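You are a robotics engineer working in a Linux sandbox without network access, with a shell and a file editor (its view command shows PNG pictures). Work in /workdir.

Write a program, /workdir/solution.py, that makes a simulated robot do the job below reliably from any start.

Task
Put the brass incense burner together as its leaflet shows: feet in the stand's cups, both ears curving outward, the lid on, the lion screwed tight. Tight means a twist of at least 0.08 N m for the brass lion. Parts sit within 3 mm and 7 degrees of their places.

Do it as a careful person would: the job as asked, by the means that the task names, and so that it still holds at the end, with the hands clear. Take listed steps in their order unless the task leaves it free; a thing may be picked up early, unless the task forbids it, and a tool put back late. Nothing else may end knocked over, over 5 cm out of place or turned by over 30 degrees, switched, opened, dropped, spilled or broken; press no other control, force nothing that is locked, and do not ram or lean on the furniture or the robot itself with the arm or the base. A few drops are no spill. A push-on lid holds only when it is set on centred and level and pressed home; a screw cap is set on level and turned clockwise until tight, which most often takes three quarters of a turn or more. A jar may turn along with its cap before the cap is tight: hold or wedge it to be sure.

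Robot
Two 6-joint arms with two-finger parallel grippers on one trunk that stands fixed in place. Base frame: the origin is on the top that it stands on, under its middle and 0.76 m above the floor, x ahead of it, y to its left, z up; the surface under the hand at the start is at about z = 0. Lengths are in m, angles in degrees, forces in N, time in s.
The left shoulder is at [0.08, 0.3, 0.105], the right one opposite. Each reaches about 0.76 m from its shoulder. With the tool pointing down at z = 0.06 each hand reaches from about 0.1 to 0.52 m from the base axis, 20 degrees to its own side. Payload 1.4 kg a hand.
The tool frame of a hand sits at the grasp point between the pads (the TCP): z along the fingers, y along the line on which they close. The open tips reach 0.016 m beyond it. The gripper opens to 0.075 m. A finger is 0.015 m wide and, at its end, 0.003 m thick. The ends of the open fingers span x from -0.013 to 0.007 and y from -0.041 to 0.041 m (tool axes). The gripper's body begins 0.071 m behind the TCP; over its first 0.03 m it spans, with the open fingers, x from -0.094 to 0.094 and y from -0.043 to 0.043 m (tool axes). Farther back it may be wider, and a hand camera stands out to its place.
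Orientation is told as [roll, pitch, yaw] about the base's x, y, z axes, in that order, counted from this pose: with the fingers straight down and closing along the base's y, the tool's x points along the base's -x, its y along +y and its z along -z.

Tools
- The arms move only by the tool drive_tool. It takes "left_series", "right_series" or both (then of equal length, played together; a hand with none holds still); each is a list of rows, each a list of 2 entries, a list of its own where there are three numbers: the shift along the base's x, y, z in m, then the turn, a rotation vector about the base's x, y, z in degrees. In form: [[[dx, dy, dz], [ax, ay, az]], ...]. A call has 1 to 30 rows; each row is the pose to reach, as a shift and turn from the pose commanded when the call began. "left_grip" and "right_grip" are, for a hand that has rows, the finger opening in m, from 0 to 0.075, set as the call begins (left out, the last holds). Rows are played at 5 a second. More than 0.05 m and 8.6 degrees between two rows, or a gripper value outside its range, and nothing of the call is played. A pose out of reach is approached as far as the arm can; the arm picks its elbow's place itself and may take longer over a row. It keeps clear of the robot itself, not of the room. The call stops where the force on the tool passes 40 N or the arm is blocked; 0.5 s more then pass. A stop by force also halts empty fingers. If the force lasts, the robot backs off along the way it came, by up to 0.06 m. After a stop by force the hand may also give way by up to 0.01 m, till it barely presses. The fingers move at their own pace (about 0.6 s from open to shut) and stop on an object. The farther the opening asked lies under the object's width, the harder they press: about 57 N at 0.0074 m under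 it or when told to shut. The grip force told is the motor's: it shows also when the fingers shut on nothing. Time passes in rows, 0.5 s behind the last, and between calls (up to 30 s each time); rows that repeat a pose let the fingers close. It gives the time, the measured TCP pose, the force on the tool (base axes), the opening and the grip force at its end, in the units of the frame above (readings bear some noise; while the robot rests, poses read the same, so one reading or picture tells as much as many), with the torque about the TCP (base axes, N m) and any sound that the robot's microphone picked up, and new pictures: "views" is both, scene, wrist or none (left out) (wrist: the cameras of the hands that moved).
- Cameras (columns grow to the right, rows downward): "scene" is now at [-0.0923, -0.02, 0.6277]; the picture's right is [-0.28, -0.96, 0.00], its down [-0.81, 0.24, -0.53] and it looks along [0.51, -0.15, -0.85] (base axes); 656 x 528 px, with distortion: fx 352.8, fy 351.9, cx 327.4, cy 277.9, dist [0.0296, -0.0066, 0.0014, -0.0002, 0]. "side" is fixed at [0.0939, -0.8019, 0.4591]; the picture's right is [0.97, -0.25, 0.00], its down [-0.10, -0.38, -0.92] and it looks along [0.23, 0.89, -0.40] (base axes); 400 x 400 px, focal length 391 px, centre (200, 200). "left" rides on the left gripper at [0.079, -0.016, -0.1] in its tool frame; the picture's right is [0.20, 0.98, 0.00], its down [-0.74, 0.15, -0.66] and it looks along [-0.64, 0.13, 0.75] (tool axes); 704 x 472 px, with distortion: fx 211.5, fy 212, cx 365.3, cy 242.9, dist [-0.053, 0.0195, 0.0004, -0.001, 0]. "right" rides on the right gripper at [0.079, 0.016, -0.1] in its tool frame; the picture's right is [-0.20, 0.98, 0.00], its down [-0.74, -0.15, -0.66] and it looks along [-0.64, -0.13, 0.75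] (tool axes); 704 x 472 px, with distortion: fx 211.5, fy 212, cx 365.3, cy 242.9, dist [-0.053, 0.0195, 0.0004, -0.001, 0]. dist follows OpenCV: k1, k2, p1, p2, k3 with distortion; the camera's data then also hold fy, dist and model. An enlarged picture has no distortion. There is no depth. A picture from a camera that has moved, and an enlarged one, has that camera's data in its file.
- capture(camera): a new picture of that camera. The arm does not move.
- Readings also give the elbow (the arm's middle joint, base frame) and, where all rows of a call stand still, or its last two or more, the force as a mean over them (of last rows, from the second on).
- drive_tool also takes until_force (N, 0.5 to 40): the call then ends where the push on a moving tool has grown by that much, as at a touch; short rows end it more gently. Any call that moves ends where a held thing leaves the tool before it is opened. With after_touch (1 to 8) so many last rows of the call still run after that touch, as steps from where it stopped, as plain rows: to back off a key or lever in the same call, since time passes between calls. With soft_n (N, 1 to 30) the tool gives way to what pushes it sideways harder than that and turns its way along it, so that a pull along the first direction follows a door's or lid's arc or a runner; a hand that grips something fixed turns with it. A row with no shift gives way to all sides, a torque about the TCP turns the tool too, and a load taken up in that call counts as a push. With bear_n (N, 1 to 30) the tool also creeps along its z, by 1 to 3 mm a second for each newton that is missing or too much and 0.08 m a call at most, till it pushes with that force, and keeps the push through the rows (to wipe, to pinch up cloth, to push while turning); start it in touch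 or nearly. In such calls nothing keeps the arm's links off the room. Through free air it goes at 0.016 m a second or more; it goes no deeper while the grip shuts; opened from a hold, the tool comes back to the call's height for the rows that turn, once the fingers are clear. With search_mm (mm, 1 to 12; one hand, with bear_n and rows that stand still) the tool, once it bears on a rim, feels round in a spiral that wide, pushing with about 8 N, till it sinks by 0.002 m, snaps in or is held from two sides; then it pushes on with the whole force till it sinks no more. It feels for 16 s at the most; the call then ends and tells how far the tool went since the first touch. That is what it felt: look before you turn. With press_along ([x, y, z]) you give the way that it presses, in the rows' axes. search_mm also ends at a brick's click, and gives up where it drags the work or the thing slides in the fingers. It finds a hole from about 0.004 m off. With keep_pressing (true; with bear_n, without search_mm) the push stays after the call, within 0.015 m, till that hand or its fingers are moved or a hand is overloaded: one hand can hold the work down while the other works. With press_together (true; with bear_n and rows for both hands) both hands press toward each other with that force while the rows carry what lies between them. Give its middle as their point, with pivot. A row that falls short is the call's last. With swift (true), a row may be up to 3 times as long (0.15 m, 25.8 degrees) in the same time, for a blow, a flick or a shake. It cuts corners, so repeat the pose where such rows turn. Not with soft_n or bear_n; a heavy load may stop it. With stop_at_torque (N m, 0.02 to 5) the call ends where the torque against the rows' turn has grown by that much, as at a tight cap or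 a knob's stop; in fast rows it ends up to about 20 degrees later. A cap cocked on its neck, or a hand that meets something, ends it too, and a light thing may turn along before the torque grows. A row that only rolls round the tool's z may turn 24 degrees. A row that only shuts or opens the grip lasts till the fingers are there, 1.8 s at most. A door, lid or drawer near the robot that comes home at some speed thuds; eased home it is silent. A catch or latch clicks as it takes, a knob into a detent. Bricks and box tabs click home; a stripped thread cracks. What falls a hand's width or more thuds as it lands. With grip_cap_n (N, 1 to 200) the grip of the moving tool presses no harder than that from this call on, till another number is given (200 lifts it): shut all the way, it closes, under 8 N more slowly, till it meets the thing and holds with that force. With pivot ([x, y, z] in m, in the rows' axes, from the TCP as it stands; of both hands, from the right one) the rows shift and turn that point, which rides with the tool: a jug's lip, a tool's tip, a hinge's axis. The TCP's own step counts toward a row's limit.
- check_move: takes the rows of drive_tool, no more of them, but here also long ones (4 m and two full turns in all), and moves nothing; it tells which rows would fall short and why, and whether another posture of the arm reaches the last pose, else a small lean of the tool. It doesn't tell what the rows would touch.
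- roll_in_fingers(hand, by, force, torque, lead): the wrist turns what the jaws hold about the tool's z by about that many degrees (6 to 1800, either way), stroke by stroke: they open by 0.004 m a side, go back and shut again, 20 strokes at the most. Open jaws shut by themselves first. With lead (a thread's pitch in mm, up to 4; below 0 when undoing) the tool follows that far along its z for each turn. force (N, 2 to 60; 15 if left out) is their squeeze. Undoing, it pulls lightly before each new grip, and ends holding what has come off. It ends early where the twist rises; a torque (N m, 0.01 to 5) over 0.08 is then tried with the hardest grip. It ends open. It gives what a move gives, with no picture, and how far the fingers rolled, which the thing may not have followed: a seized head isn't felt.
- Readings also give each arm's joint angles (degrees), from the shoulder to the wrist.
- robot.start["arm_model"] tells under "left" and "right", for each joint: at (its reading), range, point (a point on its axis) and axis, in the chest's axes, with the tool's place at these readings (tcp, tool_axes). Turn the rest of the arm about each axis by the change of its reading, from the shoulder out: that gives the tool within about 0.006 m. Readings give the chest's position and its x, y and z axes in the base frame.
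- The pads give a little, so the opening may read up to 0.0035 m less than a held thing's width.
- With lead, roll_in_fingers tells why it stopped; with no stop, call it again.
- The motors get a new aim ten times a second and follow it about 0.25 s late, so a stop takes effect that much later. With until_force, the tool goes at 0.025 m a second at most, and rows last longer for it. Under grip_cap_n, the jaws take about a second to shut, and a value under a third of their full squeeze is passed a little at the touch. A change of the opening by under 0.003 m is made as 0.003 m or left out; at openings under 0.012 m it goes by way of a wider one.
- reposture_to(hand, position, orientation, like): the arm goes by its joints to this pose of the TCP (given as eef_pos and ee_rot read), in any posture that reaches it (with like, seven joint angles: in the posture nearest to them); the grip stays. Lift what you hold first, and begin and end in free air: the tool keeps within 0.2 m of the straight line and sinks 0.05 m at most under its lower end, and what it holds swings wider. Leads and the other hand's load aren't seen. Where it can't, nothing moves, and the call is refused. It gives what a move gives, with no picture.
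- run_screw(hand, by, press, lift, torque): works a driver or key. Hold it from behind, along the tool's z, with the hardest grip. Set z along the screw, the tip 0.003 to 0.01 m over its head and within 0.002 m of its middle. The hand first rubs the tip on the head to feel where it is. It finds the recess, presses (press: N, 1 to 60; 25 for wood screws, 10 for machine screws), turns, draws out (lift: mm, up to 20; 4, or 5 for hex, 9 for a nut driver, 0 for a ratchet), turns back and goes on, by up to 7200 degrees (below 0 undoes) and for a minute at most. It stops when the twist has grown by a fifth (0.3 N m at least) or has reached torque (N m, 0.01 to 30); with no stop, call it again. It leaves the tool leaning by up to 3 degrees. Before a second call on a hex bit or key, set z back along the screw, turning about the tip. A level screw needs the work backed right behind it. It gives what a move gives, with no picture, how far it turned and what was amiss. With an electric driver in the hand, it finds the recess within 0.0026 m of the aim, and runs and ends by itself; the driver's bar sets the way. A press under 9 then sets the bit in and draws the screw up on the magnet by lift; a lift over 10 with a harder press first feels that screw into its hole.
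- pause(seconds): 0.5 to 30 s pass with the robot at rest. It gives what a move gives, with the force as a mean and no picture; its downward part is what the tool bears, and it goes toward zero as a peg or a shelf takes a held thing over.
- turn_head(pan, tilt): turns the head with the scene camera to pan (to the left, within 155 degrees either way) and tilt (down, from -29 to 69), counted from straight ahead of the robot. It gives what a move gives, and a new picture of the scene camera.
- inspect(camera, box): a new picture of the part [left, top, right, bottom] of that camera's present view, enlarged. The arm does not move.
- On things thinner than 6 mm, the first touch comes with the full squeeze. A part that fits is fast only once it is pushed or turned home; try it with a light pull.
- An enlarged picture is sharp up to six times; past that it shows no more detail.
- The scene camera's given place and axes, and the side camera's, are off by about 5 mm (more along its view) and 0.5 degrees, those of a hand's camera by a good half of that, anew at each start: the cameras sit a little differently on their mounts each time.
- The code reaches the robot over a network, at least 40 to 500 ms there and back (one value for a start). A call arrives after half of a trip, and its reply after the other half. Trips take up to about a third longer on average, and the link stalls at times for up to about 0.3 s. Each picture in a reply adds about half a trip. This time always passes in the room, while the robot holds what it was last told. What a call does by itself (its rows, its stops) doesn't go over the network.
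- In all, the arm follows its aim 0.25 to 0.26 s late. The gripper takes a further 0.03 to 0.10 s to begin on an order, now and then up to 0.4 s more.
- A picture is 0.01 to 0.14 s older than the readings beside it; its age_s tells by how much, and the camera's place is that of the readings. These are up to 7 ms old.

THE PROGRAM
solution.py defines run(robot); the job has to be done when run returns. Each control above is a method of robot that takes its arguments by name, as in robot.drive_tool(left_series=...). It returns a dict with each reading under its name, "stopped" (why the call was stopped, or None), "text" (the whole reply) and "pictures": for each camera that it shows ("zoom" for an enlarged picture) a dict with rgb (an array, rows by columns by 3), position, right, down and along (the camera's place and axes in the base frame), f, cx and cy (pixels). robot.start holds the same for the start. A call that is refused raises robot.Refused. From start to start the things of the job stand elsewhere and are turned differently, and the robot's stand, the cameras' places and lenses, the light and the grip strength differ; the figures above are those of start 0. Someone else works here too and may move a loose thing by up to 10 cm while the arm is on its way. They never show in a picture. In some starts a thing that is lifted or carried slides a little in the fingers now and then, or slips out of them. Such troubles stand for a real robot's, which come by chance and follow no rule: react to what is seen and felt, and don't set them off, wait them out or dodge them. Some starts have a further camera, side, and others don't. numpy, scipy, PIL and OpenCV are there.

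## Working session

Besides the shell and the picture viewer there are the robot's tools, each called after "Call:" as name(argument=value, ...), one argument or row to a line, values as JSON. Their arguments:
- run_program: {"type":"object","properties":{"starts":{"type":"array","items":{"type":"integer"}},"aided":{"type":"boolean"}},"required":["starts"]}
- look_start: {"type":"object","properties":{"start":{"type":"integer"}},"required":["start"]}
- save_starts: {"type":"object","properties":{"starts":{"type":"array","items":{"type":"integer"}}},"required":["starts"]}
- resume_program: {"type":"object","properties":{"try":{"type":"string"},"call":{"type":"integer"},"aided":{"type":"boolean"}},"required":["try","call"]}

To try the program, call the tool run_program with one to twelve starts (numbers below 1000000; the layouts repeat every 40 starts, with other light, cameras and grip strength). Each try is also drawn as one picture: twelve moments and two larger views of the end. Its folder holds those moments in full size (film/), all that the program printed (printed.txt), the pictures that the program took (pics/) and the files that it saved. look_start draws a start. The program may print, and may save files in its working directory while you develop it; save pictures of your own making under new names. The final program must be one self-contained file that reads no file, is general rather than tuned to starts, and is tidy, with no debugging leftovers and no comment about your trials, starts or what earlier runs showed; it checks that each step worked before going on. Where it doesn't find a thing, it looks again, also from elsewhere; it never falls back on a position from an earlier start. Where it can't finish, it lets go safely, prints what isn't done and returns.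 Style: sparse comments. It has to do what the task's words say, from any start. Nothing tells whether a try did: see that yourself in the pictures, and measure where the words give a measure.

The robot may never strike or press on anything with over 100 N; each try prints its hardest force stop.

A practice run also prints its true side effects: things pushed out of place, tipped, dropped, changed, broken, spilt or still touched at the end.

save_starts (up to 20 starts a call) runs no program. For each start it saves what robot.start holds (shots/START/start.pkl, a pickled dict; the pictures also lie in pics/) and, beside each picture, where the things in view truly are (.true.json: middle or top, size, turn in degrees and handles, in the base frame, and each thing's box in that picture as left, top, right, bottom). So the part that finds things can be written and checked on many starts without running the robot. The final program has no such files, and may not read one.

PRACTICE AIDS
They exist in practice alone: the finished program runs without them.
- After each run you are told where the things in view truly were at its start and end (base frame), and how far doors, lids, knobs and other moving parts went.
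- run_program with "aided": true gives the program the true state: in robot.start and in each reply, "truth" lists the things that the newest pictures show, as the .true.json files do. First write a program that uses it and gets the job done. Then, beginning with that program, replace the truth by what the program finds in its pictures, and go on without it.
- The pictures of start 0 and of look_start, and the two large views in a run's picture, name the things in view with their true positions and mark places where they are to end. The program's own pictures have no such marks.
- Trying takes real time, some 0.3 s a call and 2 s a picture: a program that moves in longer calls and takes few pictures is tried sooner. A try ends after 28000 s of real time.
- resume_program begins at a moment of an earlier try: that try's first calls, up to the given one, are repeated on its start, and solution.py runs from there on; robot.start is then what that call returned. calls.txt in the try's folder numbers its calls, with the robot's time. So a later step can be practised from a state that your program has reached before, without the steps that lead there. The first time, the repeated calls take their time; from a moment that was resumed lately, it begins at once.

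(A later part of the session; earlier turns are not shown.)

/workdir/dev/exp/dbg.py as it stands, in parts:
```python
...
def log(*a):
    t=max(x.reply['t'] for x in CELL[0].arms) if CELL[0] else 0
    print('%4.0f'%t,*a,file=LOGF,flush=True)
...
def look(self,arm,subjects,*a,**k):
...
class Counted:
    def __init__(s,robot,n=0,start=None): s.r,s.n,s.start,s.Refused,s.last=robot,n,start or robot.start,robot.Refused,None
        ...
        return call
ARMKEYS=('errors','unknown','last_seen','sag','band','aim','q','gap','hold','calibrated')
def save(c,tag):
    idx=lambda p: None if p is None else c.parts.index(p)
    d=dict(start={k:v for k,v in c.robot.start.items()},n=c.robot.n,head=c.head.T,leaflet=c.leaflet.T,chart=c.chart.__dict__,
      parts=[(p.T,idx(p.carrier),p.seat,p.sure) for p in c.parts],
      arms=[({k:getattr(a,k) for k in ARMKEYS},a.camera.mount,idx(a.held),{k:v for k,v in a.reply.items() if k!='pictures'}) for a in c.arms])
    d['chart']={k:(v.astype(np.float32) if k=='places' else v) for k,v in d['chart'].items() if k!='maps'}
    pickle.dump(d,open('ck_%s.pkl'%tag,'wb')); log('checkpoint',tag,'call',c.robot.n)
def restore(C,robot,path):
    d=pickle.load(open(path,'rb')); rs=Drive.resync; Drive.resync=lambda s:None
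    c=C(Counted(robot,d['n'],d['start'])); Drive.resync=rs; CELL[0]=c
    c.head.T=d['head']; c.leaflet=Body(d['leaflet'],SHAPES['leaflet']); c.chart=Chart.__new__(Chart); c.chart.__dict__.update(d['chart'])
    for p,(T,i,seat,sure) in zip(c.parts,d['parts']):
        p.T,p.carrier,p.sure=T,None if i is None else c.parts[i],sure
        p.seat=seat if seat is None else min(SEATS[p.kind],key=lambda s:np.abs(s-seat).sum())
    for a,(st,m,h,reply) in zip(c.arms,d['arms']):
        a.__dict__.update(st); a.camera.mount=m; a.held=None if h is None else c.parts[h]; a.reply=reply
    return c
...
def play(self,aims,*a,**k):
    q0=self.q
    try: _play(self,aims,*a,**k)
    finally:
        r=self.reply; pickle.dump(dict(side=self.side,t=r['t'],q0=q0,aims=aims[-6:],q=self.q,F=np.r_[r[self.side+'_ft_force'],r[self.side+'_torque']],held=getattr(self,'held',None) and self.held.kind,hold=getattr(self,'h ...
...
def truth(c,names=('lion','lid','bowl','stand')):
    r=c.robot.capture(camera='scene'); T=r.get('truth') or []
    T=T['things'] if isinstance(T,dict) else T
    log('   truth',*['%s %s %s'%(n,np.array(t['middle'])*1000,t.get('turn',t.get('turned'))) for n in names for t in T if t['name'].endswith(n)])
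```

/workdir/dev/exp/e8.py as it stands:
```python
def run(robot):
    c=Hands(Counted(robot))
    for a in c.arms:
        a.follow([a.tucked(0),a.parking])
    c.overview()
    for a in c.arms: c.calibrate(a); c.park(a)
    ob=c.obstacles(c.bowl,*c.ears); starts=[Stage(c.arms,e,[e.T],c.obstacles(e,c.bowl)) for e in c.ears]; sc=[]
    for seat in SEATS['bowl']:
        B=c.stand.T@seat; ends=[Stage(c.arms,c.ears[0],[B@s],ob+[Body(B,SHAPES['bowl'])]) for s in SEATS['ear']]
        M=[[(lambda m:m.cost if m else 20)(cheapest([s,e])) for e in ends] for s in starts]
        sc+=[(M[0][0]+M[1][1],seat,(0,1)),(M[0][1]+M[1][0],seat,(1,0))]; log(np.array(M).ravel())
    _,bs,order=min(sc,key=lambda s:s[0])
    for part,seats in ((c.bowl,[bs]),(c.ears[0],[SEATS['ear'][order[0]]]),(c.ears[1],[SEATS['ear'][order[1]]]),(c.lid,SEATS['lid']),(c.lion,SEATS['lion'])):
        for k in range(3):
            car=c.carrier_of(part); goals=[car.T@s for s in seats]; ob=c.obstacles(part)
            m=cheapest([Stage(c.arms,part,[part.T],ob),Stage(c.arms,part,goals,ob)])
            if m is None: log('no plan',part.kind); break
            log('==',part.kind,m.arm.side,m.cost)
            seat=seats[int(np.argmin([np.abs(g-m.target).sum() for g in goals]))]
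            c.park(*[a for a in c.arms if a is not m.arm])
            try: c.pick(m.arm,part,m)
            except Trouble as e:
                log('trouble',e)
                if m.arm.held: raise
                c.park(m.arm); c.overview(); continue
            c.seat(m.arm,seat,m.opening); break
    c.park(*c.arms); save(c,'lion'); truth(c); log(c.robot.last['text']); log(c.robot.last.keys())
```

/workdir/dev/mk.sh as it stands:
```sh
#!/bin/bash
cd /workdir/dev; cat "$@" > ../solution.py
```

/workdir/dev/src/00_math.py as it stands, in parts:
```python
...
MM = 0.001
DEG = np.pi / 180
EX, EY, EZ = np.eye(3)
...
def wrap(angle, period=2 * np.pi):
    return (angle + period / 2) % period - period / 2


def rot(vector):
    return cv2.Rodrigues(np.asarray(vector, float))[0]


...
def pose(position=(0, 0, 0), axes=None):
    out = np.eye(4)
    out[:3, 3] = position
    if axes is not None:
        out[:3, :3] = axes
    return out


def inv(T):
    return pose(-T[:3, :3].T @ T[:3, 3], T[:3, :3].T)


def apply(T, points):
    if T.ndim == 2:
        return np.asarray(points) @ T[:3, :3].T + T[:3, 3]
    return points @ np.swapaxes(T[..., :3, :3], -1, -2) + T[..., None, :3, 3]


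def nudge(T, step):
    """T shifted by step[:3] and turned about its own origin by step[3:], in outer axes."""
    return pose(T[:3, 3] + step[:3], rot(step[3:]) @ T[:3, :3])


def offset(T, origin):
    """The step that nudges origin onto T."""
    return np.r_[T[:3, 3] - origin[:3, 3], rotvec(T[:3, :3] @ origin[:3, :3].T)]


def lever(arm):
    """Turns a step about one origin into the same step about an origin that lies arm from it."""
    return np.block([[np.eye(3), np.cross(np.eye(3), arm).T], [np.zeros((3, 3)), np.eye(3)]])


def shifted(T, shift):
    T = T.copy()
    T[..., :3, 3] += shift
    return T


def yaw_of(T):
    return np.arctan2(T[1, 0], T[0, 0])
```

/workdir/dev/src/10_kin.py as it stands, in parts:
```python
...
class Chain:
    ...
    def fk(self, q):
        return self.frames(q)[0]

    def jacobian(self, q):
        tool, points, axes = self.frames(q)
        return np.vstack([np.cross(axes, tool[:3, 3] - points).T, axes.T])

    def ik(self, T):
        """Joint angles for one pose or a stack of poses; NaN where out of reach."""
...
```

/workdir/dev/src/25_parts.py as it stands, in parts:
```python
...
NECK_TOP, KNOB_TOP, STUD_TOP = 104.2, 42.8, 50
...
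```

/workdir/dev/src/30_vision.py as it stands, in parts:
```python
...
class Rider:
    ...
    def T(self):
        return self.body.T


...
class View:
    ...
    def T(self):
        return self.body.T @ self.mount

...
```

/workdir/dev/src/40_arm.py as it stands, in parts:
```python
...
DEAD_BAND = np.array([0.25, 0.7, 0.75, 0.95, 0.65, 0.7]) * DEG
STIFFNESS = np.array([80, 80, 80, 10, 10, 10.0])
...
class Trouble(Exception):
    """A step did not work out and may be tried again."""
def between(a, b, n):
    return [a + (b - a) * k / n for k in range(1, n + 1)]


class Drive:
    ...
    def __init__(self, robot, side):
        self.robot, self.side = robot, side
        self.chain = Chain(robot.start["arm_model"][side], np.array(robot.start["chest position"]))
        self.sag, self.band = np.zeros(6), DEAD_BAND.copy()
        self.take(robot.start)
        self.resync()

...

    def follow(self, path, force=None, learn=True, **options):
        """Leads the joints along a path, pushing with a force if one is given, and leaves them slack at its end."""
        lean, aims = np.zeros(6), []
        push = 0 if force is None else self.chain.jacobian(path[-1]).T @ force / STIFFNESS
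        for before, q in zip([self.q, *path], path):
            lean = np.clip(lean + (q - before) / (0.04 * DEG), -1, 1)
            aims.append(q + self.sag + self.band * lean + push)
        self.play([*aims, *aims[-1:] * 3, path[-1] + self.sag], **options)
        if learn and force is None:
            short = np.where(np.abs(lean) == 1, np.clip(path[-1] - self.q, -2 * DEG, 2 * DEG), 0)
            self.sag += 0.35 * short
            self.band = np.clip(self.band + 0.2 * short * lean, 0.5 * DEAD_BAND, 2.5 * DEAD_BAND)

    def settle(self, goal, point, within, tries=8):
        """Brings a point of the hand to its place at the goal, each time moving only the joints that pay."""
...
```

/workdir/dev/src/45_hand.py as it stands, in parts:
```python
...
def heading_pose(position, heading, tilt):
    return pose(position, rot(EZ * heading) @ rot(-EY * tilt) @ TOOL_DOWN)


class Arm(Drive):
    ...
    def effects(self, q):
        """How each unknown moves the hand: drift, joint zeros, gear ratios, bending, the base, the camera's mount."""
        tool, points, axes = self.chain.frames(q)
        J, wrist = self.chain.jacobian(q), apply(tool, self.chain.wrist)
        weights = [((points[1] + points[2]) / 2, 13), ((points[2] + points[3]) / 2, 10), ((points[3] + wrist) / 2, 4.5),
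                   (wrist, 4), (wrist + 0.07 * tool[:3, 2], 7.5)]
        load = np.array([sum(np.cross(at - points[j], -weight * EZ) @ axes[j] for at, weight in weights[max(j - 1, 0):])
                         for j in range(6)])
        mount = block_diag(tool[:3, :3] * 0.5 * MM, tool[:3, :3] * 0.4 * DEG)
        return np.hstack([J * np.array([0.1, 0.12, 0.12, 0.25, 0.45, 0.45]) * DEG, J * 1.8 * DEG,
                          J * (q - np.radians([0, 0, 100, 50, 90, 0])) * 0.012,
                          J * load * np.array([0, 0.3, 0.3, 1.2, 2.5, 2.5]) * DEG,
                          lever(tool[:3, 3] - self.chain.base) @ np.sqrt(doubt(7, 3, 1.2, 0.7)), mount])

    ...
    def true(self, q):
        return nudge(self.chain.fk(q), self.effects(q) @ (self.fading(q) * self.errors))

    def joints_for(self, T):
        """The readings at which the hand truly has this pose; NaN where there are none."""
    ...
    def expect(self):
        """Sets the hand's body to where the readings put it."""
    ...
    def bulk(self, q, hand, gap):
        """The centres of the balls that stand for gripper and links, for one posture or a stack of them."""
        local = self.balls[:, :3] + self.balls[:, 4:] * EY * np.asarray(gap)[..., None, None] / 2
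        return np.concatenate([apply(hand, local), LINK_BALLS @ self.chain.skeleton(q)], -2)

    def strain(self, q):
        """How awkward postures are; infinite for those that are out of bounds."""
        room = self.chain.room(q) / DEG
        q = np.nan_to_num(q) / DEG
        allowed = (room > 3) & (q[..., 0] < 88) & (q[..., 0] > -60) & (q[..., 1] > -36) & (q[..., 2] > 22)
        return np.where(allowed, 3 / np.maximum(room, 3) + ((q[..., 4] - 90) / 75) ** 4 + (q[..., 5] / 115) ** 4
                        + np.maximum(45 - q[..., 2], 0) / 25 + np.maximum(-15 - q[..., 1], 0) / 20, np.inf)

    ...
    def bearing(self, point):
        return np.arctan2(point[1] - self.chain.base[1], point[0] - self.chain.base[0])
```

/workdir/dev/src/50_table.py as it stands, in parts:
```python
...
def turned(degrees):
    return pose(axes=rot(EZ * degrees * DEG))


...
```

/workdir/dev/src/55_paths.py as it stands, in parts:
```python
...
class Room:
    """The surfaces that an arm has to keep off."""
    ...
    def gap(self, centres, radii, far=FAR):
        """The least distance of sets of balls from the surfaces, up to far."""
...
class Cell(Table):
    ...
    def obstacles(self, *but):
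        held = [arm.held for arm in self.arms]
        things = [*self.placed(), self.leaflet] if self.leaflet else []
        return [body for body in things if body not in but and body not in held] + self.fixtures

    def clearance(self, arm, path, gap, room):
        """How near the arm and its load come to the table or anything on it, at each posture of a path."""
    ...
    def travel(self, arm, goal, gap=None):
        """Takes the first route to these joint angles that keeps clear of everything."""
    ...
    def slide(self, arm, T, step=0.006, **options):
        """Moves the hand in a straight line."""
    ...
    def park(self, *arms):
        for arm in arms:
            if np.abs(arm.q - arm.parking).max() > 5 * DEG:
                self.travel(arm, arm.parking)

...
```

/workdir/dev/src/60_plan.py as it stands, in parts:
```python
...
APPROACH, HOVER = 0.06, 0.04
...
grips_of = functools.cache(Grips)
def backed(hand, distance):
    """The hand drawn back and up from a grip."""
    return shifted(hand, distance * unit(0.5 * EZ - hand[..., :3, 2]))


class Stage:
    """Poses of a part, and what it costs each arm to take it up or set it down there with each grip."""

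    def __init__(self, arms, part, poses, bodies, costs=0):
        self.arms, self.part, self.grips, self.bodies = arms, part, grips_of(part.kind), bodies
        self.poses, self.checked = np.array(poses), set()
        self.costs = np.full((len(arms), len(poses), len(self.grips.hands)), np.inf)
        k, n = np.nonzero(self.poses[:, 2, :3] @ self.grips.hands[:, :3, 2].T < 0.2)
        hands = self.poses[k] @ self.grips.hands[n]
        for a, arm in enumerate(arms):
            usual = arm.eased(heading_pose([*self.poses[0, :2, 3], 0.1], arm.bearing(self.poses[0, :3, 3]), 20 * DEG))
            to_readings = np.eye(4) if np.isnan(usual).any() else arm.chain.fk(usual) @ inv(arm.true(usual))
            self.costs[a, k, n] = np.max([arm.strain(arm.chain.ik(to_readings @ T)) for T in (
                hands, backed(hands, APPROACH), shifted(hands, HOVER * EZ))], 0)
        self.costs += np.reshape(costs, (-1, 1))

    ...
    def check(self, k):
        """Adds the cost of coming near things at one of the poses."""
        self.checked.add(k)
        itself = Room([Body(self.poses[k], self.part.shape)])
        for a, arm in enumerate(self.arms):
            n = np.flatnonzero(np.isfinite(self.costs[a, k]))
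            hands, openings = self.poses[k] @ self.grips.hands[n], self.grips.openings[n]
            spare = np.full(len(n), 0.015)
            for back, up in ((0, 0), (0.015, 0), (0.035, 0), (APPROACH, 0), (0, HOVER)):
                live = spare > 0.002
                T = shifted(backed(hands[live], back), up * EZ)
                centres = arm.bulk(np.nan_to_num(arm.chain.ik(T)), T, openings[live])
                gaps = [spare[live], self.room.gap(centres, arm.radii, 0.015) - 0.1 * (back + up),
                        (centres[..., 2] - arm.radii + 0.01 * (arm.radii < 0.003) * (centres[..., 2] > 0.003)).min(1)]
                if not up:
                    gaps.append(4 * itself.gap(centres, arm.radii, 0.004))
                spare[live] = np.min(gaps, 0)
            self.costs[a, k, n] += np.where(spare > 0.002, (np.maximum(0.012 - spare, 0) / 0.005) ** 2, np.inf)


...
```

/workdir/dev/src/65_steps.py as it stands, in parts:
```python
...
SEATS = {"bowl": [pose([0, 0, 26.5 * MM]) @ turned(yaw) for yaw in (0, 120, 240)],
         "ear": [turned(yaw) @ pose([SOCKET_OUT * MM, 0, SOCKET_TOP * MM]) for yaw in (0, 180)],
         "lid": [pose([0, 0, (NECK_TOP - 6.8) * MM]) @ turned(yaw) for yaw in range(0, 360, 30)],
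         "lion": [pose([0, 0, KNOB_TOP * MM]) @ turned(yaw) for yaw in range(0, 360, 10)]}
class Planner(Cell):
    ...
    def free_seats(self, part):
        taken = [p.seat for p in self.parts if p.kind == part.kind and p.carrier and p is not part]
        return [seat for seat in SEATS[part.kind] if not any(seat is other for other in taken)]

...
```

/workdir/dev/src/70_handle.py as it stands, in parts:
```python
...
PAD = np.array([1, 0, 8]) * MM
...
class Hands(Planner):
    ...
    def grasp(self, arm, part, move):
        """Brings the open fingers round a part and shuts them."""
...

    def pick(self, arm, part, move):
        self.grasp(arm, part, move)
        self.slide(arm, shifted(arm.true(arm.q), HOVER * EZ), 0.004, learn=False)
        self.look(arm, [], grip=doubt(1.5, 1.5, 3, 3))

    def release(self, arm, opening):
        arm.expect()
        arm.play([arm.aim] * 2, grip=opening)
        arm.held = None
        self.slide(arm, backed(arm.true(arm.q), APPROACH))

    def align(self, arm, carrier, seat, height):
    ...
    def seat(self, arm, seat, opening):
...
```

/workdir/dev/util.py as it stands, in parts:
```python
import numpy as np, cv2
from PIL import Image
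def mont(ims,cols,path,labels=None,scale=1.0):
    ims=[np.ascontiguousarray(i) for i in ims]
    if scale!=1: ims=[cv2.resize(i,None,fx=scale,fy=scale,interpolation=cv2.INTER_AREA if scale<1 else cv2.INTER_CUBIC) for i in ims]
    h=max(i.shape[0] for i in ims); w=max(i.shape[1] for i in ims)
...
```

```bash
cd /workdir/dev; python - <<'E'
def sub(f,a,b):
    s=open(f).read(); assert s.count(a)==1,(f,a,s.count(a)); open(f,'w').write(s.replace(a,b))
f='src/40_arm.py'
sub(f,'''        self.sag, self.band = np.zeros(6), DEAD_BAND.copy()
''','''        self.sag, self.band = np.zeros(6), DEAD_BAND.copy()
        self.weight, self.weight_at = 0, np.zeros(3)
''')
s=open(f).read(); a=s.index('    def follow('); b=s.index('        if learn and')
s=s[:a]+'''    def lead(self, q, push=0):
        """What the aims have to add to these angles to bear the load and to push down with a force."""
        J = lever(self.chain.fk(q)[:3, :3] @ self.weight_at) @ self.chain.jacobian(q)
        return self.sag + J[2] * (self.weight - push) / STIFFNESS

    def follow(self, path, push=0, learn=True, **options):
        """Leads the joints along a path, pushing down meanwhile if asked to, and leaves them slack at its end."""
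        lean, aims = np.zeros(6), []
        for before, q in zip([self.q, *path], path):
            lean = np.clip(lean + (q - before) / (0.04 * DEG), -1, 1)
            aims.append(q + self.lead(q, push) + self.band * lean)
        self.play([*aims, *aims[-1:] * 3, path[-1] + self.lead(path[-1])], **options)
'''+s[b:].replace('if learn and force is None:','if learn and not push:')
open(f,'w').write(s)
sub('src/45_hand.py','''(wrist + 0.07 * tool[:3, 2], 7.5)]''','''(wrist + 0.07 * tool[:3, 2], 7.5), (apply(tool, self.weight_at), self.weight)]''')
f='src/70_handle.py'
sub(f,'''TIP = {''','''WEIGHT = {"bowl": 4.0, "ear": 0.7, "lid": 0.8, "lion": 0.7}
TIP = {''')
sub(f,'''        self.grasp(arm, part, move)
''','''        self.grasp(arm, part, move)
        arm.weight, arm.weight_at = WEIGHT[part.kind], apply(arm.hold, part.shape.middle)
        if part.kind == "ear" and part.T[2, 2] > 0.9:
            self.draw_out(arm, part)
''')
sub(f,'''    def pick(self''','''    def draw_out(self, arm, ear):
        """Works an ear up out of the block in small steps, so that its tenon does not jam."""
        upright = pose(ear.T[:3, 3], rot(EZ * yaw_of(ear.T)))
        for height in np.arange(0, 0.022, 0.003):
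            tenon = shifted(upright, (height - 0.01) * EZ)
            rocks = [(ROCK * np.sin(t), ROCK * np.sin(2 * t), 0) for t in np.arange(9) * np.pi / 4] if ROCK else [(0,0,0)]
            arm.follow([arm.joints_for(tenon @ pose(axes=rot(rock)) @ pose(0.01 * EZ) @ inv(arm.hold)) for rock in rocks],
                       learn=False)
            log('   draw %.0f'%(height/MM),offset(arm.true(arm.q)@arm.hold,upright)/U); truth(self,('block',))

    def pick(self''')
sub(f,'''        arm.expect()
        arm.play([arm.aim] * 2, grip=opening)
''','''        arm.expect()
        arm.weight = 0
        arm.play([arm.q + arm.lead(arm.q)] * 2)
        arm.play([arm.aim] * 2, grip=opening)
''')
f='exp/dbg.py'
sub(f,"'hold','calibrated')","'hold','calibrated','weight','weight_at')")
sub(f,"(n,np.array(t['middle'])*1000,t.get('turn',t.get('turned')))","(n,np.array(t['centre'])*1000,(t['yaw'],t['tilt']))")
f='exp/e8.py'
sub(f,"    ob=c.obstacles(c.bowl,*c.ears)","    save(c,'cal')\n    ob=c.obstacles(c.bowl,*c.ears)")
sub(f,"c.seat(m.arm,seat,m.opening); break","c.seat(m.arm,seat,m.opening); save(c,part.kind); break")
sub(f,"def run(robot):","ROCK=0\ndef run(robot):")
E
./mk.sh src/[0-7]*.py exp/dbg.py exp/e8.py
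```

```text
(no output)
```

Call:
run_program(
  starts=[14],
  aided=true,
)

```text
start 14: the program ran to its end; ended at 342 s after 161 calls; force stops 0; side effects: none; picture: runs/017_start14/film.png
truly, at the start (base frame, m): burner stand middle [0.208, 0.006, 0.017], turned -135.0 degrees; burner bowl middle [0.341, -0.192, 0.052], turned -29.0 degrees; burner lid middle [0.3, 0.145, 0.025], turned -153.0 degrees; burner ear middle [0.493, -0.003, 0.053], turned 15.0 degrees; burner ear middle [0.512, -0.071, 0.053], turned 15.0 degrees; brass lion middle [0.275, -0.078, 0.023], turned -35.0 degrees; burner leaflet middle [0.522, 0.183, 0.133], turned -45.0 degrees; wooden ear block middle [0.488, -0.041, 0.014], turned -75.0 degrees; sweets box leaflet middle [0.637, 0.397, 0.133], turned 135.0 degrees; dining chair middle [0.526, -0.242, -0.342], turned -132.0 degrees
truly, at the end (base frame, m): burner stand middle [0.207, 0.006, 0.017], turned -135.0 degrees; burner bowl middle [0.207, 0.006, 0.078], turned 105.0 degrees; burner lid middle [0.206, 0.007, 0.148], turned 161.0 degrees; burner ear middle [0.493, -0.004, 0.053], turned 15.0 degrees; burner ear middle [0.188, 0.076, 0.128], turned 105.0 degrees; brass lion middle [0.275, -0.078, 0.023], turned -35.0 degrees
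```

```bash
cd /workdir/runs/017_start14; grep -v ' look .* ok x1' log.txt | cut -c1-200 | sed -n 1,200p
```

```text
  12 overview 6.7s stand [206.2   4.4  17.2] d[  0.  -0. -10.] bowl [ 338.8 -194.7   52.1] d[ -0.   0. -10.] lid [299.7 143.7  25. ] d[  0.  -0. -10.] block [486.2 -43.4  14. ] d[ -0.   0. -10.] ear [
  63 checkpoint cal call 25
  63 [0.9 4.8 0.9 0.9]
  63 [20.   0.8 20.   0.8]
  63 [20.  20.   1.1 20. ]
  63 == bowl right 1.1203974157629606
 100    align [ -1.3   4.  -20. ] [ 1.7 -0.1  0.8]
 112    align [ 0.5 -0.4 -0.4] [ 0.   0.2 -0.8]
 116    lower 8.0 [-1.6 -0.5  7.5  0.   0.   0.2] F [-0.1, 0.2, -5.8] None
 118    lower 4.0 [-0.6 -0.1  5.6  0.1 -0.   0.1] F [-0.1, 0.4, -4.4] None
 121    lower 0.0 [-0.6 -0.1  1.3  0.  -0.   0.1] F [0.4, 0.1, -5.4] None
 123    lower -2.0 [-0.6 -0.3 -0.2  0.1 -0.   0.1] F [-0.3, 0.6, -3.2] None
 125    lower -4.0 [-0.3 -0.1 -0.3  0.1 -0.  -0.1] F [1.4, 1.7, -1.9] None
 125    seated [-0.7  0.2 -0.   0.1 -0.1 -0. ]
 134    after [-0.5  0.3 -0.1  0.1 -0.  -0.1]
 134 checkpoint bowl call 59
 134 == ear right 0.9090087844959711
 160    draw 0 [-0.4  1.1  0.6 -0.  -0.1  0.1]
 160    truth block [488. -41.  14.] (-75.0, 0)
 162    draw 3 [-0.4  0.8  0.9  0.   0.   0.1]
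 162    truth block [488. -41.  14.] (-75.0, 0)
 165    draw 6 [ 0.2  0.4  4.9 -0.1  0.2  0.1]
 165    truth block [488. -41.  14.] (-75.0, 0)
 168    draw 9 [-0.1  0.   6.9 -0.   0.1  0.1]
 168    truth block [488. -41.  14.] (-75.0, 0)
 171    draw 12 [-0.1 -0.7  9.9  0.1 -0.  -0.1]
 171    truth block [488. -41.  14.] (-75.0, 0)
 174    draw 15 [-0.2 -0.1 12.9 -0.   0.2  0.1]
 174    truth block [488. -41.  14.] (-75.0, 0)
 176    draw 18 [ 0.7  0.1 15.9 -0.   0.1 -0. ]
 176    truth block [488. -41.  14.] (-75.0, 0)
 179    draw 21 [ 1.5  0.6 20.6 -0.   0.1 -0. ]
 179    truth block [488. -41.  14.] (-75.0, 0)
 196    align [  0.   -0.4 -17.8] [-0.8  0.2 -1. ]
 208    align [ 0.4 -0.3 -2.2] [-0.6 -0.2 -0.8]
 217    align [-1.5  0.7  0. ] [ 0.1  0.4 -0.1]
 220    align [-0.2  0.3 -0.3] [-0.   0.2 -0.4]
 225    lower 17.0 [ 1.7 -0.8 14.8 -0.2 -0.  -0.4] F [0.2, 0.8, -0.1] None
 227    lower 13.0 [-0.5 -0.  10.7  0.1  0.2  0. ] F [-0.5, -0.7, -1.7] None
 229    lower 9.0 [-0.7 -0.   8.3  0.  -0.   0.2] F [0.9, 1.0, 0.0] None
 231    lower 5.0 [-0.3  0.2  4.8  0.   0.1 -0.2] F [0.5, -0.9, -0.9] None
 234    lower 1.0 [-0.1 -0.1  0.5  0.1  0.1 -0. ] F [-0.5, 0.3, -1.0] None
 236    lower 0.0 [-0.3 -0.1  0.5  0.   0.  -0. ] F [1.5, 0.7, -0.4] None
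 238    lower -2.0 [ 0.4  1.8 -0.3  0.6 -0.   0. ] F [0.8, -1.2, 1.5] None
 240    lower -4.0 [-0.   1.9 -0.3  0.6 -0.   0.1] F [0.8, 1.4, 2.5] None
 240    seated [ 0.   0.3  0.  -0.2 -0.3 -0. ]
 249    after [-0.1  0.4  0.6 -2.5 -0.7 -0.1]
 249 checkpoint ear call 121
 249 no plan ear
 249 == lid right 0.9335859709129128
 295    align [  2.3   3.2 -26.7] [ 0.7  0.1 -0.2]
 308    align [0.  0.6 0.9] [ 0.3 -0.1  0.1]
 312    lower 7.0 [ 1.3 -0.6  8.8  0.  -0.  -0.3] F [0.2, 1.0, -0.5] None
 315    lower 3.0 [-0.9  0.   4.1  0.1  0.1  0.3] F [2.2, 1.4, 0.1] None
 318    lower 0.0 [-0.1  0.5  0.   0.1  0.1  0. ] F [1.3, 1.3, 0.1] None
 320    lower -2.0 [ 0.4  0.3 -0.1  0.4  0.  -0.1] F [-0.1, -1.1, -2.0] None
 322    lower -4.0 [-0.3  0.8 -0.1  0.4 -0.   0.1] F [-0.2, -0.3, 0.3] None
 322    seated [-0.8  0.7  0.1  0.1  0.5  0.2]
 331    after [-0.5  0.6 -0.2  0.  -0.1 -0. ]
 331 checkpoint lid call 159
 331 no plan lion
 341 checkpoint lion call 160
 341    truth lion [275. -78.  23.] (-35.0, 0) lid [206.   7. 148.] (161.0, 0) bowl [207.   6.  78.] (105.0, 0) stand [207.   6.  17.] (-135.0, 0)
 341 taken
 341 dict_keys(['stopped', 'text', 'taken', 'truth', 'pictures'])
```

Call:
run_program(
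  starts=[23],
  aided=true,
)

```text
start 23: the program ran to its end; ended at 338 s after 205 calls; force stops 0; side effects: none; picture: runs/018_start23/film.png
truly, at the start (base frame, m): burner stand middle [0.216, 0.079, 0.017], turned 140.0 degrees; burner bowl middle [0.382, -0.088, 0.052], turned -42.0 degrees; burner lid middle [0.262, 0.221, 0.025], turned -85.0 degrees; burner ear middle [0.47, 0.033, 0.053], turned 34.0 degrees; burner ear middle [0.509, -0.025, 0.053], turned 34.0 degrees; brass lion middle [0.289, 0.003, 0.023], turned -35.0 degrees; burner leaflet middle [0.487, 0.218, 0.133], turned -45.0 degrees; wooden ear block middle [0.477, -0.004, 0.014], turned -56.0 degrees; sweets box leaflet middle [0.602, 0.432, 0.133], turned 135.0 degrees; dining chair middle [0.491, -0.207, -0.342], turned -132.0 degrees
truly, at the end (base frame, m): burner stand middle [0.216, 0.079, 0.017], turned 140.0 degrees; burner bowl middle [0.215, 0.08, 0.078], turned -100.0 degrees; burner lid middle [0.216, 0.08, 0.148], turned -5.0 degrees; burner ear middle [0.47, 0.033, 0.053], turned 34.0 degrees; burner ear middle [0.227, 0.151, 0.128], turned 80.0 degrees; brass lion middle [0.217, 0.082, 0.192], turned -32.0 degrees; burner leaflet middle [0.487, 0.218, 0.133], turned -45.0 degrees
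```

```bash
cd /workdir/runs/018_start23; grep -v -e ' look .* ok x1' -e lower -e draw -e 'truth block' log.txt | cut -c1-200; wc -l calls.txt
```

```text
  10 overview 7.1s stand [219.3  73.3  17.2] d[ -0.  -0. -10.] bowl [384.5 -95.4  52.1] d[ -0.  -0. -10.] lid [266.9 215.8  25. ] d[  0.   0. -10.] block [481.6 -10.8  13.9] d[  0.   0. -10.] ear [514
  48 checkpoint cal call 25
  48 [ 0.9 20.   0.9 20. ]
  48 [ 2.1 20.   2.1  2.5]
  48 [20.   0.8  2.2  0.8]
  48 == bowl left 1.1012076596377465
  82    align [ -0.1  -5.8 -20.5] [-1.9 -0.4 -0.1]
  91    align [ 0.4 -0.3  0.1] [ 0.  -0.2  0.7]
 100    seated [-1.5  0.3  0.7  0.1  0.1  0.1]
 107    after [-1.   0.5  0.3  0.1 -0.3 -0. ]
 107 checkpoint bowl call 63
 107 == ear right 0.81160141525716
 158    align [ 1.8  0.5 -8.5] [ 1.  -0.3 -0.8]
 166    align [-0.9  0.  -0.8] [ 0.4  0.6 -0.5]
 173    align [ 0.2 -0.3 -1. ] [ 0.5 -0.1 -0.2]
 188    seated [ 0.2  0.4 -0.5 -0.2  0.2  0.2]
 194    after [-0.   0.5  0.2 -2.6  0.3 -0.3]
 194 checkpoint ear call 125
 194 no plan ear
 194 == lid left 1.8376302453061024
 243    align [  3.1   0.4 -25.8] [-0.5  0.1  0.1]
 248    align [0.5 0.  0.2] [ 0.2  0.3 -0.1]
 258    seated [ 0.3 -0.4 -0.1 -0.2  0.1  0. ]
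 264    after [ 0.  -0.2 -0.2  0.1  0.4 -0. ]
 264 checkpoint lid call 161
 264 == lion right 1.3232663282232062
 298    align [  2.3   2.2 -27.9] [0.5 0.2 0.4]
 307    align [ 1.8 -0.2  0.9] [-0.1 -0.4 -0.6]
 314    align [-0.5  0.2  0.3] [-0.1  0.  -0. ]
 325    seated [-0.   0.2  3.5  0.1 -0.9 -0.6]
 331    after [ 0.1  0.2  3.3 -0.3 -0.  -2.5]
 331 checkpoint lion call 203
 338 checkpoint lion call 204
 338    truth lion [217.  82. 192.] (-32.0, 0) lid [216.  80. 148.] (-5.0, 0) bowl [215.  80.  78.] (-100.0, 0) stand [216.  79.  17.] (140.0, 0)
 338 taken
 338 dict_keys(['stopped', 'text', 'taken', 'truth', 'pictures'])
205 calls.txt
```

```bash
cd /workdir/dev; python - <<'E'
def sub(f,a,b):
    s=open(f).read(); assert s.count(a)==1,(f,a,s.count(a)); open(f,'w').write(s.replace(a,b))
f='src/60_plan.py'
sub(f,"def __init__(self, arms, part, poses, bodies, costs=0):","def __init__(self, arms, part, poses, bodies, costs=0, rise=HOVER):")
sub(f,"self.poses, self.checked = np.array(poses), set()","self.poses, self.checked, self.rise = np.array(poses), set(), rise")
sub(f,"shifted(hands, HOVER * EZ)","shifted(hands, rise * EZ)")
sub(f,"(0, HOVER))","(0, self.rise))")
E
cat > ck.py <<'E'
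from lib import *
import os
os.chdir('/tmp')
for f in sorted(glob.glob('/workdir/dev/src/[4-8]*.py'))+['/workdir/dev/exp/dbg.py']: exec(compile(open(f).read(),f,'exec'))
def log(*a): print(*a)
class Dummy: Refused=Exception; start=None
def ck(run,tag,C=None): return restore(C or Hands,Dummy(),glob.glob(f'/workdir/runs/{run}*/ck_{tag}.pkl')[0])
E
cat > t26.py <<'E'
from ck import *
c=ck('018','lion')
e=c.ears[1] if c.ears[0].carrier else c.ears[0]; e.T=c.bowl.T@c.free_seats(e)[0]
g=grips_of('lion'); t0=time.time()
tilt=np.sign(-g.hands[:,2,0])*np.arccos(-g.hands[:,2,2])/DEG; ax=wrap(np.arctan2(g.hands[:,1,1],g.hands[:,0,1]),np.pi)/DEG; z=apply(g.hands,np.array([[1,0,10]])*MM)[:,0,2]/MM
st=Stage(c.arms,c.lion,[c.lid.T@s for s in SEATS['lion']],c.obstacles(c.lion),rise=.003)
st.costs[:,:,(np.abs(ax)>26)|(z<6)]=np.inf
for k in range(36): st.check(k)
print(time.time()-t0)
for lim in (3,6):
  ok=st.costs<lim
  for k in range(0,18,2):
    run=np.cumprod(ok[:,(k-np.arange(36))%36],1).sum(1); o=[]
    for a in range(2):
        n=run[a].argmax(); o.append('%s %3d tilt %3.0f ax %3.0f'%('lr'[a],(run[a,n]-1)*10,tilt[n],ax[n]))
    print(k,*o,sep=' | ')
E
python t26.py
```

```text
1.3562157154083252
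0 | l  90 tilt  44 ax   0 | r -10 tilt 100 ax   0
2 | l  20 tilt  52 ax -24 | r -10 tilt 100 ax   0
4 | l -10 tilt 100 ax   0 | r  10 tilt  52 ax  24
6 | l -10 tilt 100 ax   0 | r  30 tilt  52 ax  24
8 | l   0 tilt -44 ax  12 | r  50 tilt  52 ax  24
10 | l  20 tilt  52 ax  12 | r  70 tilt  52 ax  24
12 | l  40 tilt  44 ax  12 | r  80 tilt  52 ax  12
14 | l  60 tilt  44 ax  12 | r  80 tilt  36 ax -12
16 | l  80 tilt  44 ax  12 | r  80 tilt  68 ax -24
0 | l  90 tilt  44 ax   0 | r -10 tilt 100 ax   0
2 | l  20 tilt  52 ax -24 | r -10 tilt 100 ax   0
4 | l -10 tilt 100 ax   0 | r  10 tilt  60 ax  24
6 | l -10 tilt 100 ax   0 | r  30 tilt  60 ax  24
8 | l   0 tilt -44 ax  12 | r  50 tilt  60 ax  24
10 | l  20 tilt  52 ax  12 | r  70 tilt  60 ax  24
12 | l  40 tilt  44 ax  12 | r  80 tilt  52 ax  12
14 | l  60 tilt  44 ax  12 | r  80 tilt  36 ax -12
16 | l  80 tilt  44 ax  12 | r  80 tilt  76 ax -24
```

```bash
cd /workdir/dev; cat > t27.py <<'E'
from ck import *
c=ck('018','lion')
e=c.ears[1] if c.ears[0].carrier else c.ears[0]; e.T=c.bowl.T@c.free_seats(e)[0]
room=Room(c.obstacles(c.lion))
P=c.lid.T[:3,3]+[0,0,.0428+.0095+.002]
for dxy in ((0,0),(.11,-.04)):
 for arm in c.arms:
  p=P+[*dxy,0]
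  print(arm.side,'bearing',arm.bearing(p)/DEG,'dist',np.linalg.norm(p[:2]-arm.chain.base[:2]))
  print('      '+''.join('%-6d'%h for h in range(-180,180,30)))
  for tilt in (-60,-45,-30,15,22,30,37,45,52,60,70,80):
    row=''
    for h in range(-180,180,5):
        H=heading_pose(p,h*DEG,tilt*DEG)@pose(-np.array([1,0,10])*MM); q=arm.chain.ik(H); s=arm.strain(q)
        if np.isinf(s):
            bad=np.minimum(q-arm.chain.limits[:,0],arm.chain.limits[:,1]-q); ch='.' if np.isnan(q).any() else str(bad.argmin()+1) if bad.min()<3*DEG else 'x'
        elif not any(dxy) and room.gap(arm.bulk(q,H,.045),arm.radii)<.003: ch='c'
        elif np.isinf(arm.strain(arm.chain.ik(backed(H,.06)))): ch='b'
        else: ch='#'
        row+=ch
    print('%4d  '%tilt+row)
E
python t27.py
```

```text
left bearing -55.038025452395935 dist 0.2755570348123495
      -180  -150  -120  -90   -60   -30   0     30    60    90    120   150   
 -60  xxx4444444444444444444.......4444444444444444444cccccc666666666666666xxx
 -45  xxxx4444444444444444444444444444444444444444444bbbbb##666666666666666bxx
 -30  bbbb4444444444444444444444444444444444444444444bbbbbb66666666666666666bb
  15  444444444444bbbbbbbbbbbbbbbbbbbbbbbbbbb444444444444666666666666666666666
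  22  44444444444bbbbbbbbb###########bbbbbbbbb44444444444466666666666666666664
  30  44444444444bbbbbb#################bbbbbb44444444444466666666666666666644
  37  44444444444bbbbb###################bbbbb44444444444446666666666666666644
  45  444444444444bbb#####################bbb444444444444444446666666666644444
  52  444444444444bbb#######bxxxxxb#######bbb444444444444444444446666644444444
  60  444444444444bbbb####xxxxxxxxxxxbbbbbbbb444444444444444444444444444444444
  70  4444444444444bbb###xxxxxxxxxxxxxbbbbxx44444444444444444444444.4444444444
  80  44444446666644bbbbxxxxxxxxxxxxxxxxxxx446666644444444444444.......4444444
right bearing 67.11992009064424 dist 0.40612576266519634
      -180  -150  -120  -90   -60   -30   0     30    60    90    120   150   
 -60  xxxx66666666666666666666cc#bb4444..................................4444x
 -45  xxxx66666666666666666666##bbb4444..................................4444x
 -30  cccc66666666666666666666#bbb44444..................................44444
  15  444......................4444444444444444444444bbbbbb4444444444444444444
  22  ..............................444444444bbbbbbbbbbbbbbbbbbbbbb444444444..
  30  ...............................444444bbbbb################bbbbb444444...
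  37  ...............................44444bbbb####################bbbb44444...
  45  ...............................44444bbb######################bbb4444....
  52  ................................4444cc########################bb4444....
  60  ................................4444cccccc####################bb4444....
  70  ................................4444xxxcccccb#################bb4444....
  80  ................................4444xxxxxxcccb################bb4444....
left bearing -44.77722638619512 dist 0.3774077578763376
      -180  -150  -120  -90   -60   -30   0     30    60    90    120   150   
 -60  66##bb444444...............................444444bb###666666666666666666
 -45  6###bbb444444.............................4444444bb###666666666666666666
 -30  66bbbb4444444.............................4444444bbbb#666666666666666666
  15  4444444444444444444bbbbbbbbbbbbbbbbb444444444444444444446666666666666664
  22  444444444444444bbbbbbbbbb#####bbbbbbbbbb44444444444444444.............44
  30  ....4444444444bbbbb#################bbbbb4444444444.....................
  37  ......4444444bbbb#####################bbbb44444444......................
  45  .......444444bbb#######################bbb4444444.......................
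  52  .......444444bbb#######################bbb444444........................
  60  ........44444bbb########################bb444444........................
  70  ........444444bb##########bbb##########bb444444.........................
  80  ........444444bb########bbbbbbb########bb444444.........................
right bearing 51.281114939835966 dist 0.428302546538142
      -180  -150  -120  -90   -60   -30   0     30    60    90    120   150   
 -60  666666666666666666666###b4444....................................444bb##
 -45  666666666666666666666##bb4444....................................444bb##
 -30  666666666666666666666bbbb4444....................................4444bbb
  15  ...................................444444444444444444444444.............
  22  ...............................4444444bbbbbbbbbbbbbbbbbb444444..........
  30  ..............................44444bbbbb##############bbbbb4444.........
  37  ..............................4444bbb####################bbb444.........
  45  ..............................444bbb######################bbb444........
  52  ..............................444bb########################bb444........
  60  ..............................444b#########################bb444........
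  70  ..............................444b#########################bb44.........
  80  ..............................444bb########################bb44.........
```

```bash
cd /workdir/dev; cat > src/80_screw.py <<'E'


# ---------------------------------------------------------------- screwing the lion on

Sweep = collections.namedtuple("Sweep", "arm tilt low high entry")
WINDOW, SWING_GAP = 24 * DEG, 0.06


class Screwing(Hands):
    """The wrists cannot point straight down at the lion, so a leaning hand swings round it stroke by stroke."""

    def round_lion(self, heading, tilt):
        """The hand's pose with the lion's base between the fingertips."""
        height = (self.lion.T[2, 3] - self.lid.T[2, 3]) + 0.007
        return heading_pose(apply(self.lid.T, height * EZ), heading, tilt) @ pose(-np.array([1, 0, 10]) * MM)

    def sweeps(self):
        """The ranges of heading through which a hand can swing round the lion."""
        room, found = Room(self.obstacles(self.lion, self.lid)), []
        for arm, tilt in itertools.product(self.arms, np.radians([37, 44, 51, 58])):
            headings = arm.bearing(self.lion.middle) + np.radians(np.arange(-96, 97, 3))
            free = []
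            for back in (0, APPROACH):
                path = np.array([arm.joints_for(backed(self.round_lion(h, tilt), back)) for h in headings])
                fine = np.isfinite(arm.strain(path))
                if fine.any():
                    fine[fine] = self.clearance(arm, path[fine], SWING_GAP, room) > 0.004
                free.append(fine)
            for run in np.split(np.arange(len(headings)), np.flatnonzero(np.diff(free[0])) + 1):
                entries = run[free[0][run] & free[1][run]]
                if len(entries):
                    found.append(Sweep(arm, tilt, headings[run[0]], headings[run[-1]], headings[entries[len(entries) // 2]]))
        return found

    def stroke_start(self, sweep):
        """The farthest heading from which the fingers pass the lion's snout and tail."""
        off = wrap(sweep.high + np.pi / 2 - yaw_of(self.lion.T), np.pi)
        return sweep.high if abs(off) <= WINDOW else sweep.high - (off - WINDOW) % np.pi

    def swing(self, sweep, start, end, **options):
        headings = between(start, end, int(abs(end - start) / (4 * DEG)) + 1)
        path = np.array([sweep.arm.joints_for(self.round_lion(h, sweep.tilt)) for h in headings])
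        if (sweep.arm.chain.room(path) < 0).any():
            raise Trouble("a pose is out of reach")
        sweep.arm.follow(list(path), **options)
        return path[-1]

    def watch_lion(self, arm):
        self.look(arm, [self.lid, self.lion, self.bowl, *(ear for ear in self.ears if ear.carrier)],
                  np.vstack([apply(p.T, p.shape.hull) for p in (self.lid, self.lion)]))
        self.lion.seat = pose([0, 0, (inv(self.lid.T) @ self.lion.T)[2, 3]]) @ turned(yaw_of(inv(self.lid.T) @ self.lion.T) / DEG)
E
cat > exp/e9.py <<'E'
def run(robot):
    c=restore(Screwing,robot,'/workdir/runs/018_start23/ck_lion.pkl')
    c.lion.seat=inv(c.lid.T)@c.lion.T
    sw=c.sweeps()
    for s in sw: log(s.arm.side,np.array(s[1:])/DEG,'stroke %.0f'%((c.stroke_start(s)-s.low)/DEG))
    s=max(sw,key=lambda s:s.high-s.low); arm=s.arm; h=s.entry
    c.travel(arm,arm.joints_for(backed(c.round_lion(h,s.tilt),APPROACH)),SWING_GAP); c.watch_lion(arm)
    c.slide(arm,c.round_lion(h,s.tilt)); c.watch_lion(arm)
    c.swing(s,h,s.low); h=s.low; c.watch_lion(arm)
    for k in range(7):
        h1=c.stroke_start(s); log('stroke',k,(h1-s.low)/DEG)
        if h1<s.low+5*DEG: break
        c.swing(s,h,h1); c.watch_lion(arm); h=h1
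        arm.settle(arm.joints_for(c.round_lion(h,s.tilt)),PAD,.8*MM,4)
        arm.play([arm.aim]*2,grip=0,grip_cap_n=20); log('   gap',arm.gap)
        n=int((h1-s.low)/(36*DEG))+1
        for h2 in between(h1,s.low,n):
            q=c.swing(s,h,h2,push=4); h=h2
            log('   turned %.0f'%((h1-h)/DEG),'lag',(q-arm.q)/DEG,offset(arm.true(arm.q),arm.true(q))/U,'F',arm.reply[arm.side+'_ft_force'],arm.reply[arm.side+'_torque']); truth(c,('lion','lid','bowl'))
        arm.play([arm.aim]*2,grip=SWING_GAP)
        c.lion.T=nudge(c.lion.T,np.r_[0,0,0,0,0,h-h1]); c.lion.seat=inv(c.lid.T)@c.lion.T
        c.watch_lion(arm); log('   lion',c.lion.seat[2,3]/MM-KNOB_TOP,yaw_of(c.lion.T)/DEG); save(c,'s%d'%k)
    c.swing(s,h,s.entry); c.slide(arm,backed(arm.true(arm.q),APPROACH)); c.park(arm)
E
sed -i 's/        p.seat=seat if seat is None else min/        p.seat=seat if seat is None or p.kind=="lion" else min/' exp/dbg.py
./mk.sh src/[0-8]*.py exp/dbg.py exp/e9.py
```

```text
(no output)
```

Call:
resume_program(
  try="018_start23",
  call=204,
  aided=true,
)

```text
start 23: the program ran to its end; ended at 534 s after 112 calls; force stops 0; side effects: none; picture: runs/019_start23/film.png
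truly, at the start (base frame, m): burner stand middle [0.216, 0.079, 0.017], turned 140.0 degrees; burner bowl middle [0.382, -0.088, 0.052], turned -42.0 degrees; burner lid middle [0.262, 0.221, 0.025], turned -85.0 degrees; burner ear middle [0.47, 0.033, 0.053], turned 34.0 degrees; burner ear middle [0.509, -0.025, 0.053], turned 34.0 degrees; brass lion middle [0.289, 0.003, 0.023], turned -35.0 degrees; burner leaflet middle [0.487, 0.218, 0.133], turned -45.0 degrees; wooden ear block middle [0.477, -0.004, 0.014], turned -56.0 degrees; sweets box leaflet middle [0.602, 0.432, 0.133], turned 135.0 degrees; dining chair middle [0.491, -0.207, -0.342], turned -132.0 degrees
truly, at the end (base frame, m): burner stand middle [0.216, 0.079, 0.017], turned 140.0 degrees; burner bowl middle [0.216, 0.08, 0.078], turned -100.0 degrees; burner lid middle [0.217, 0.08, 0.148], turned -15.0 degrees; burner ear middle [0.47, 0.033, 0.053], turned 34.0 degrees; burner ear middle [0.228, 0.151, 0.128], turned 80.0 degrees; brass lion middle [0.215, 0.079, 0.191], turned 127.0 degrees; burner leaflet middle [0.487, 0.218, 0.133], turned -45.0 degrees
```

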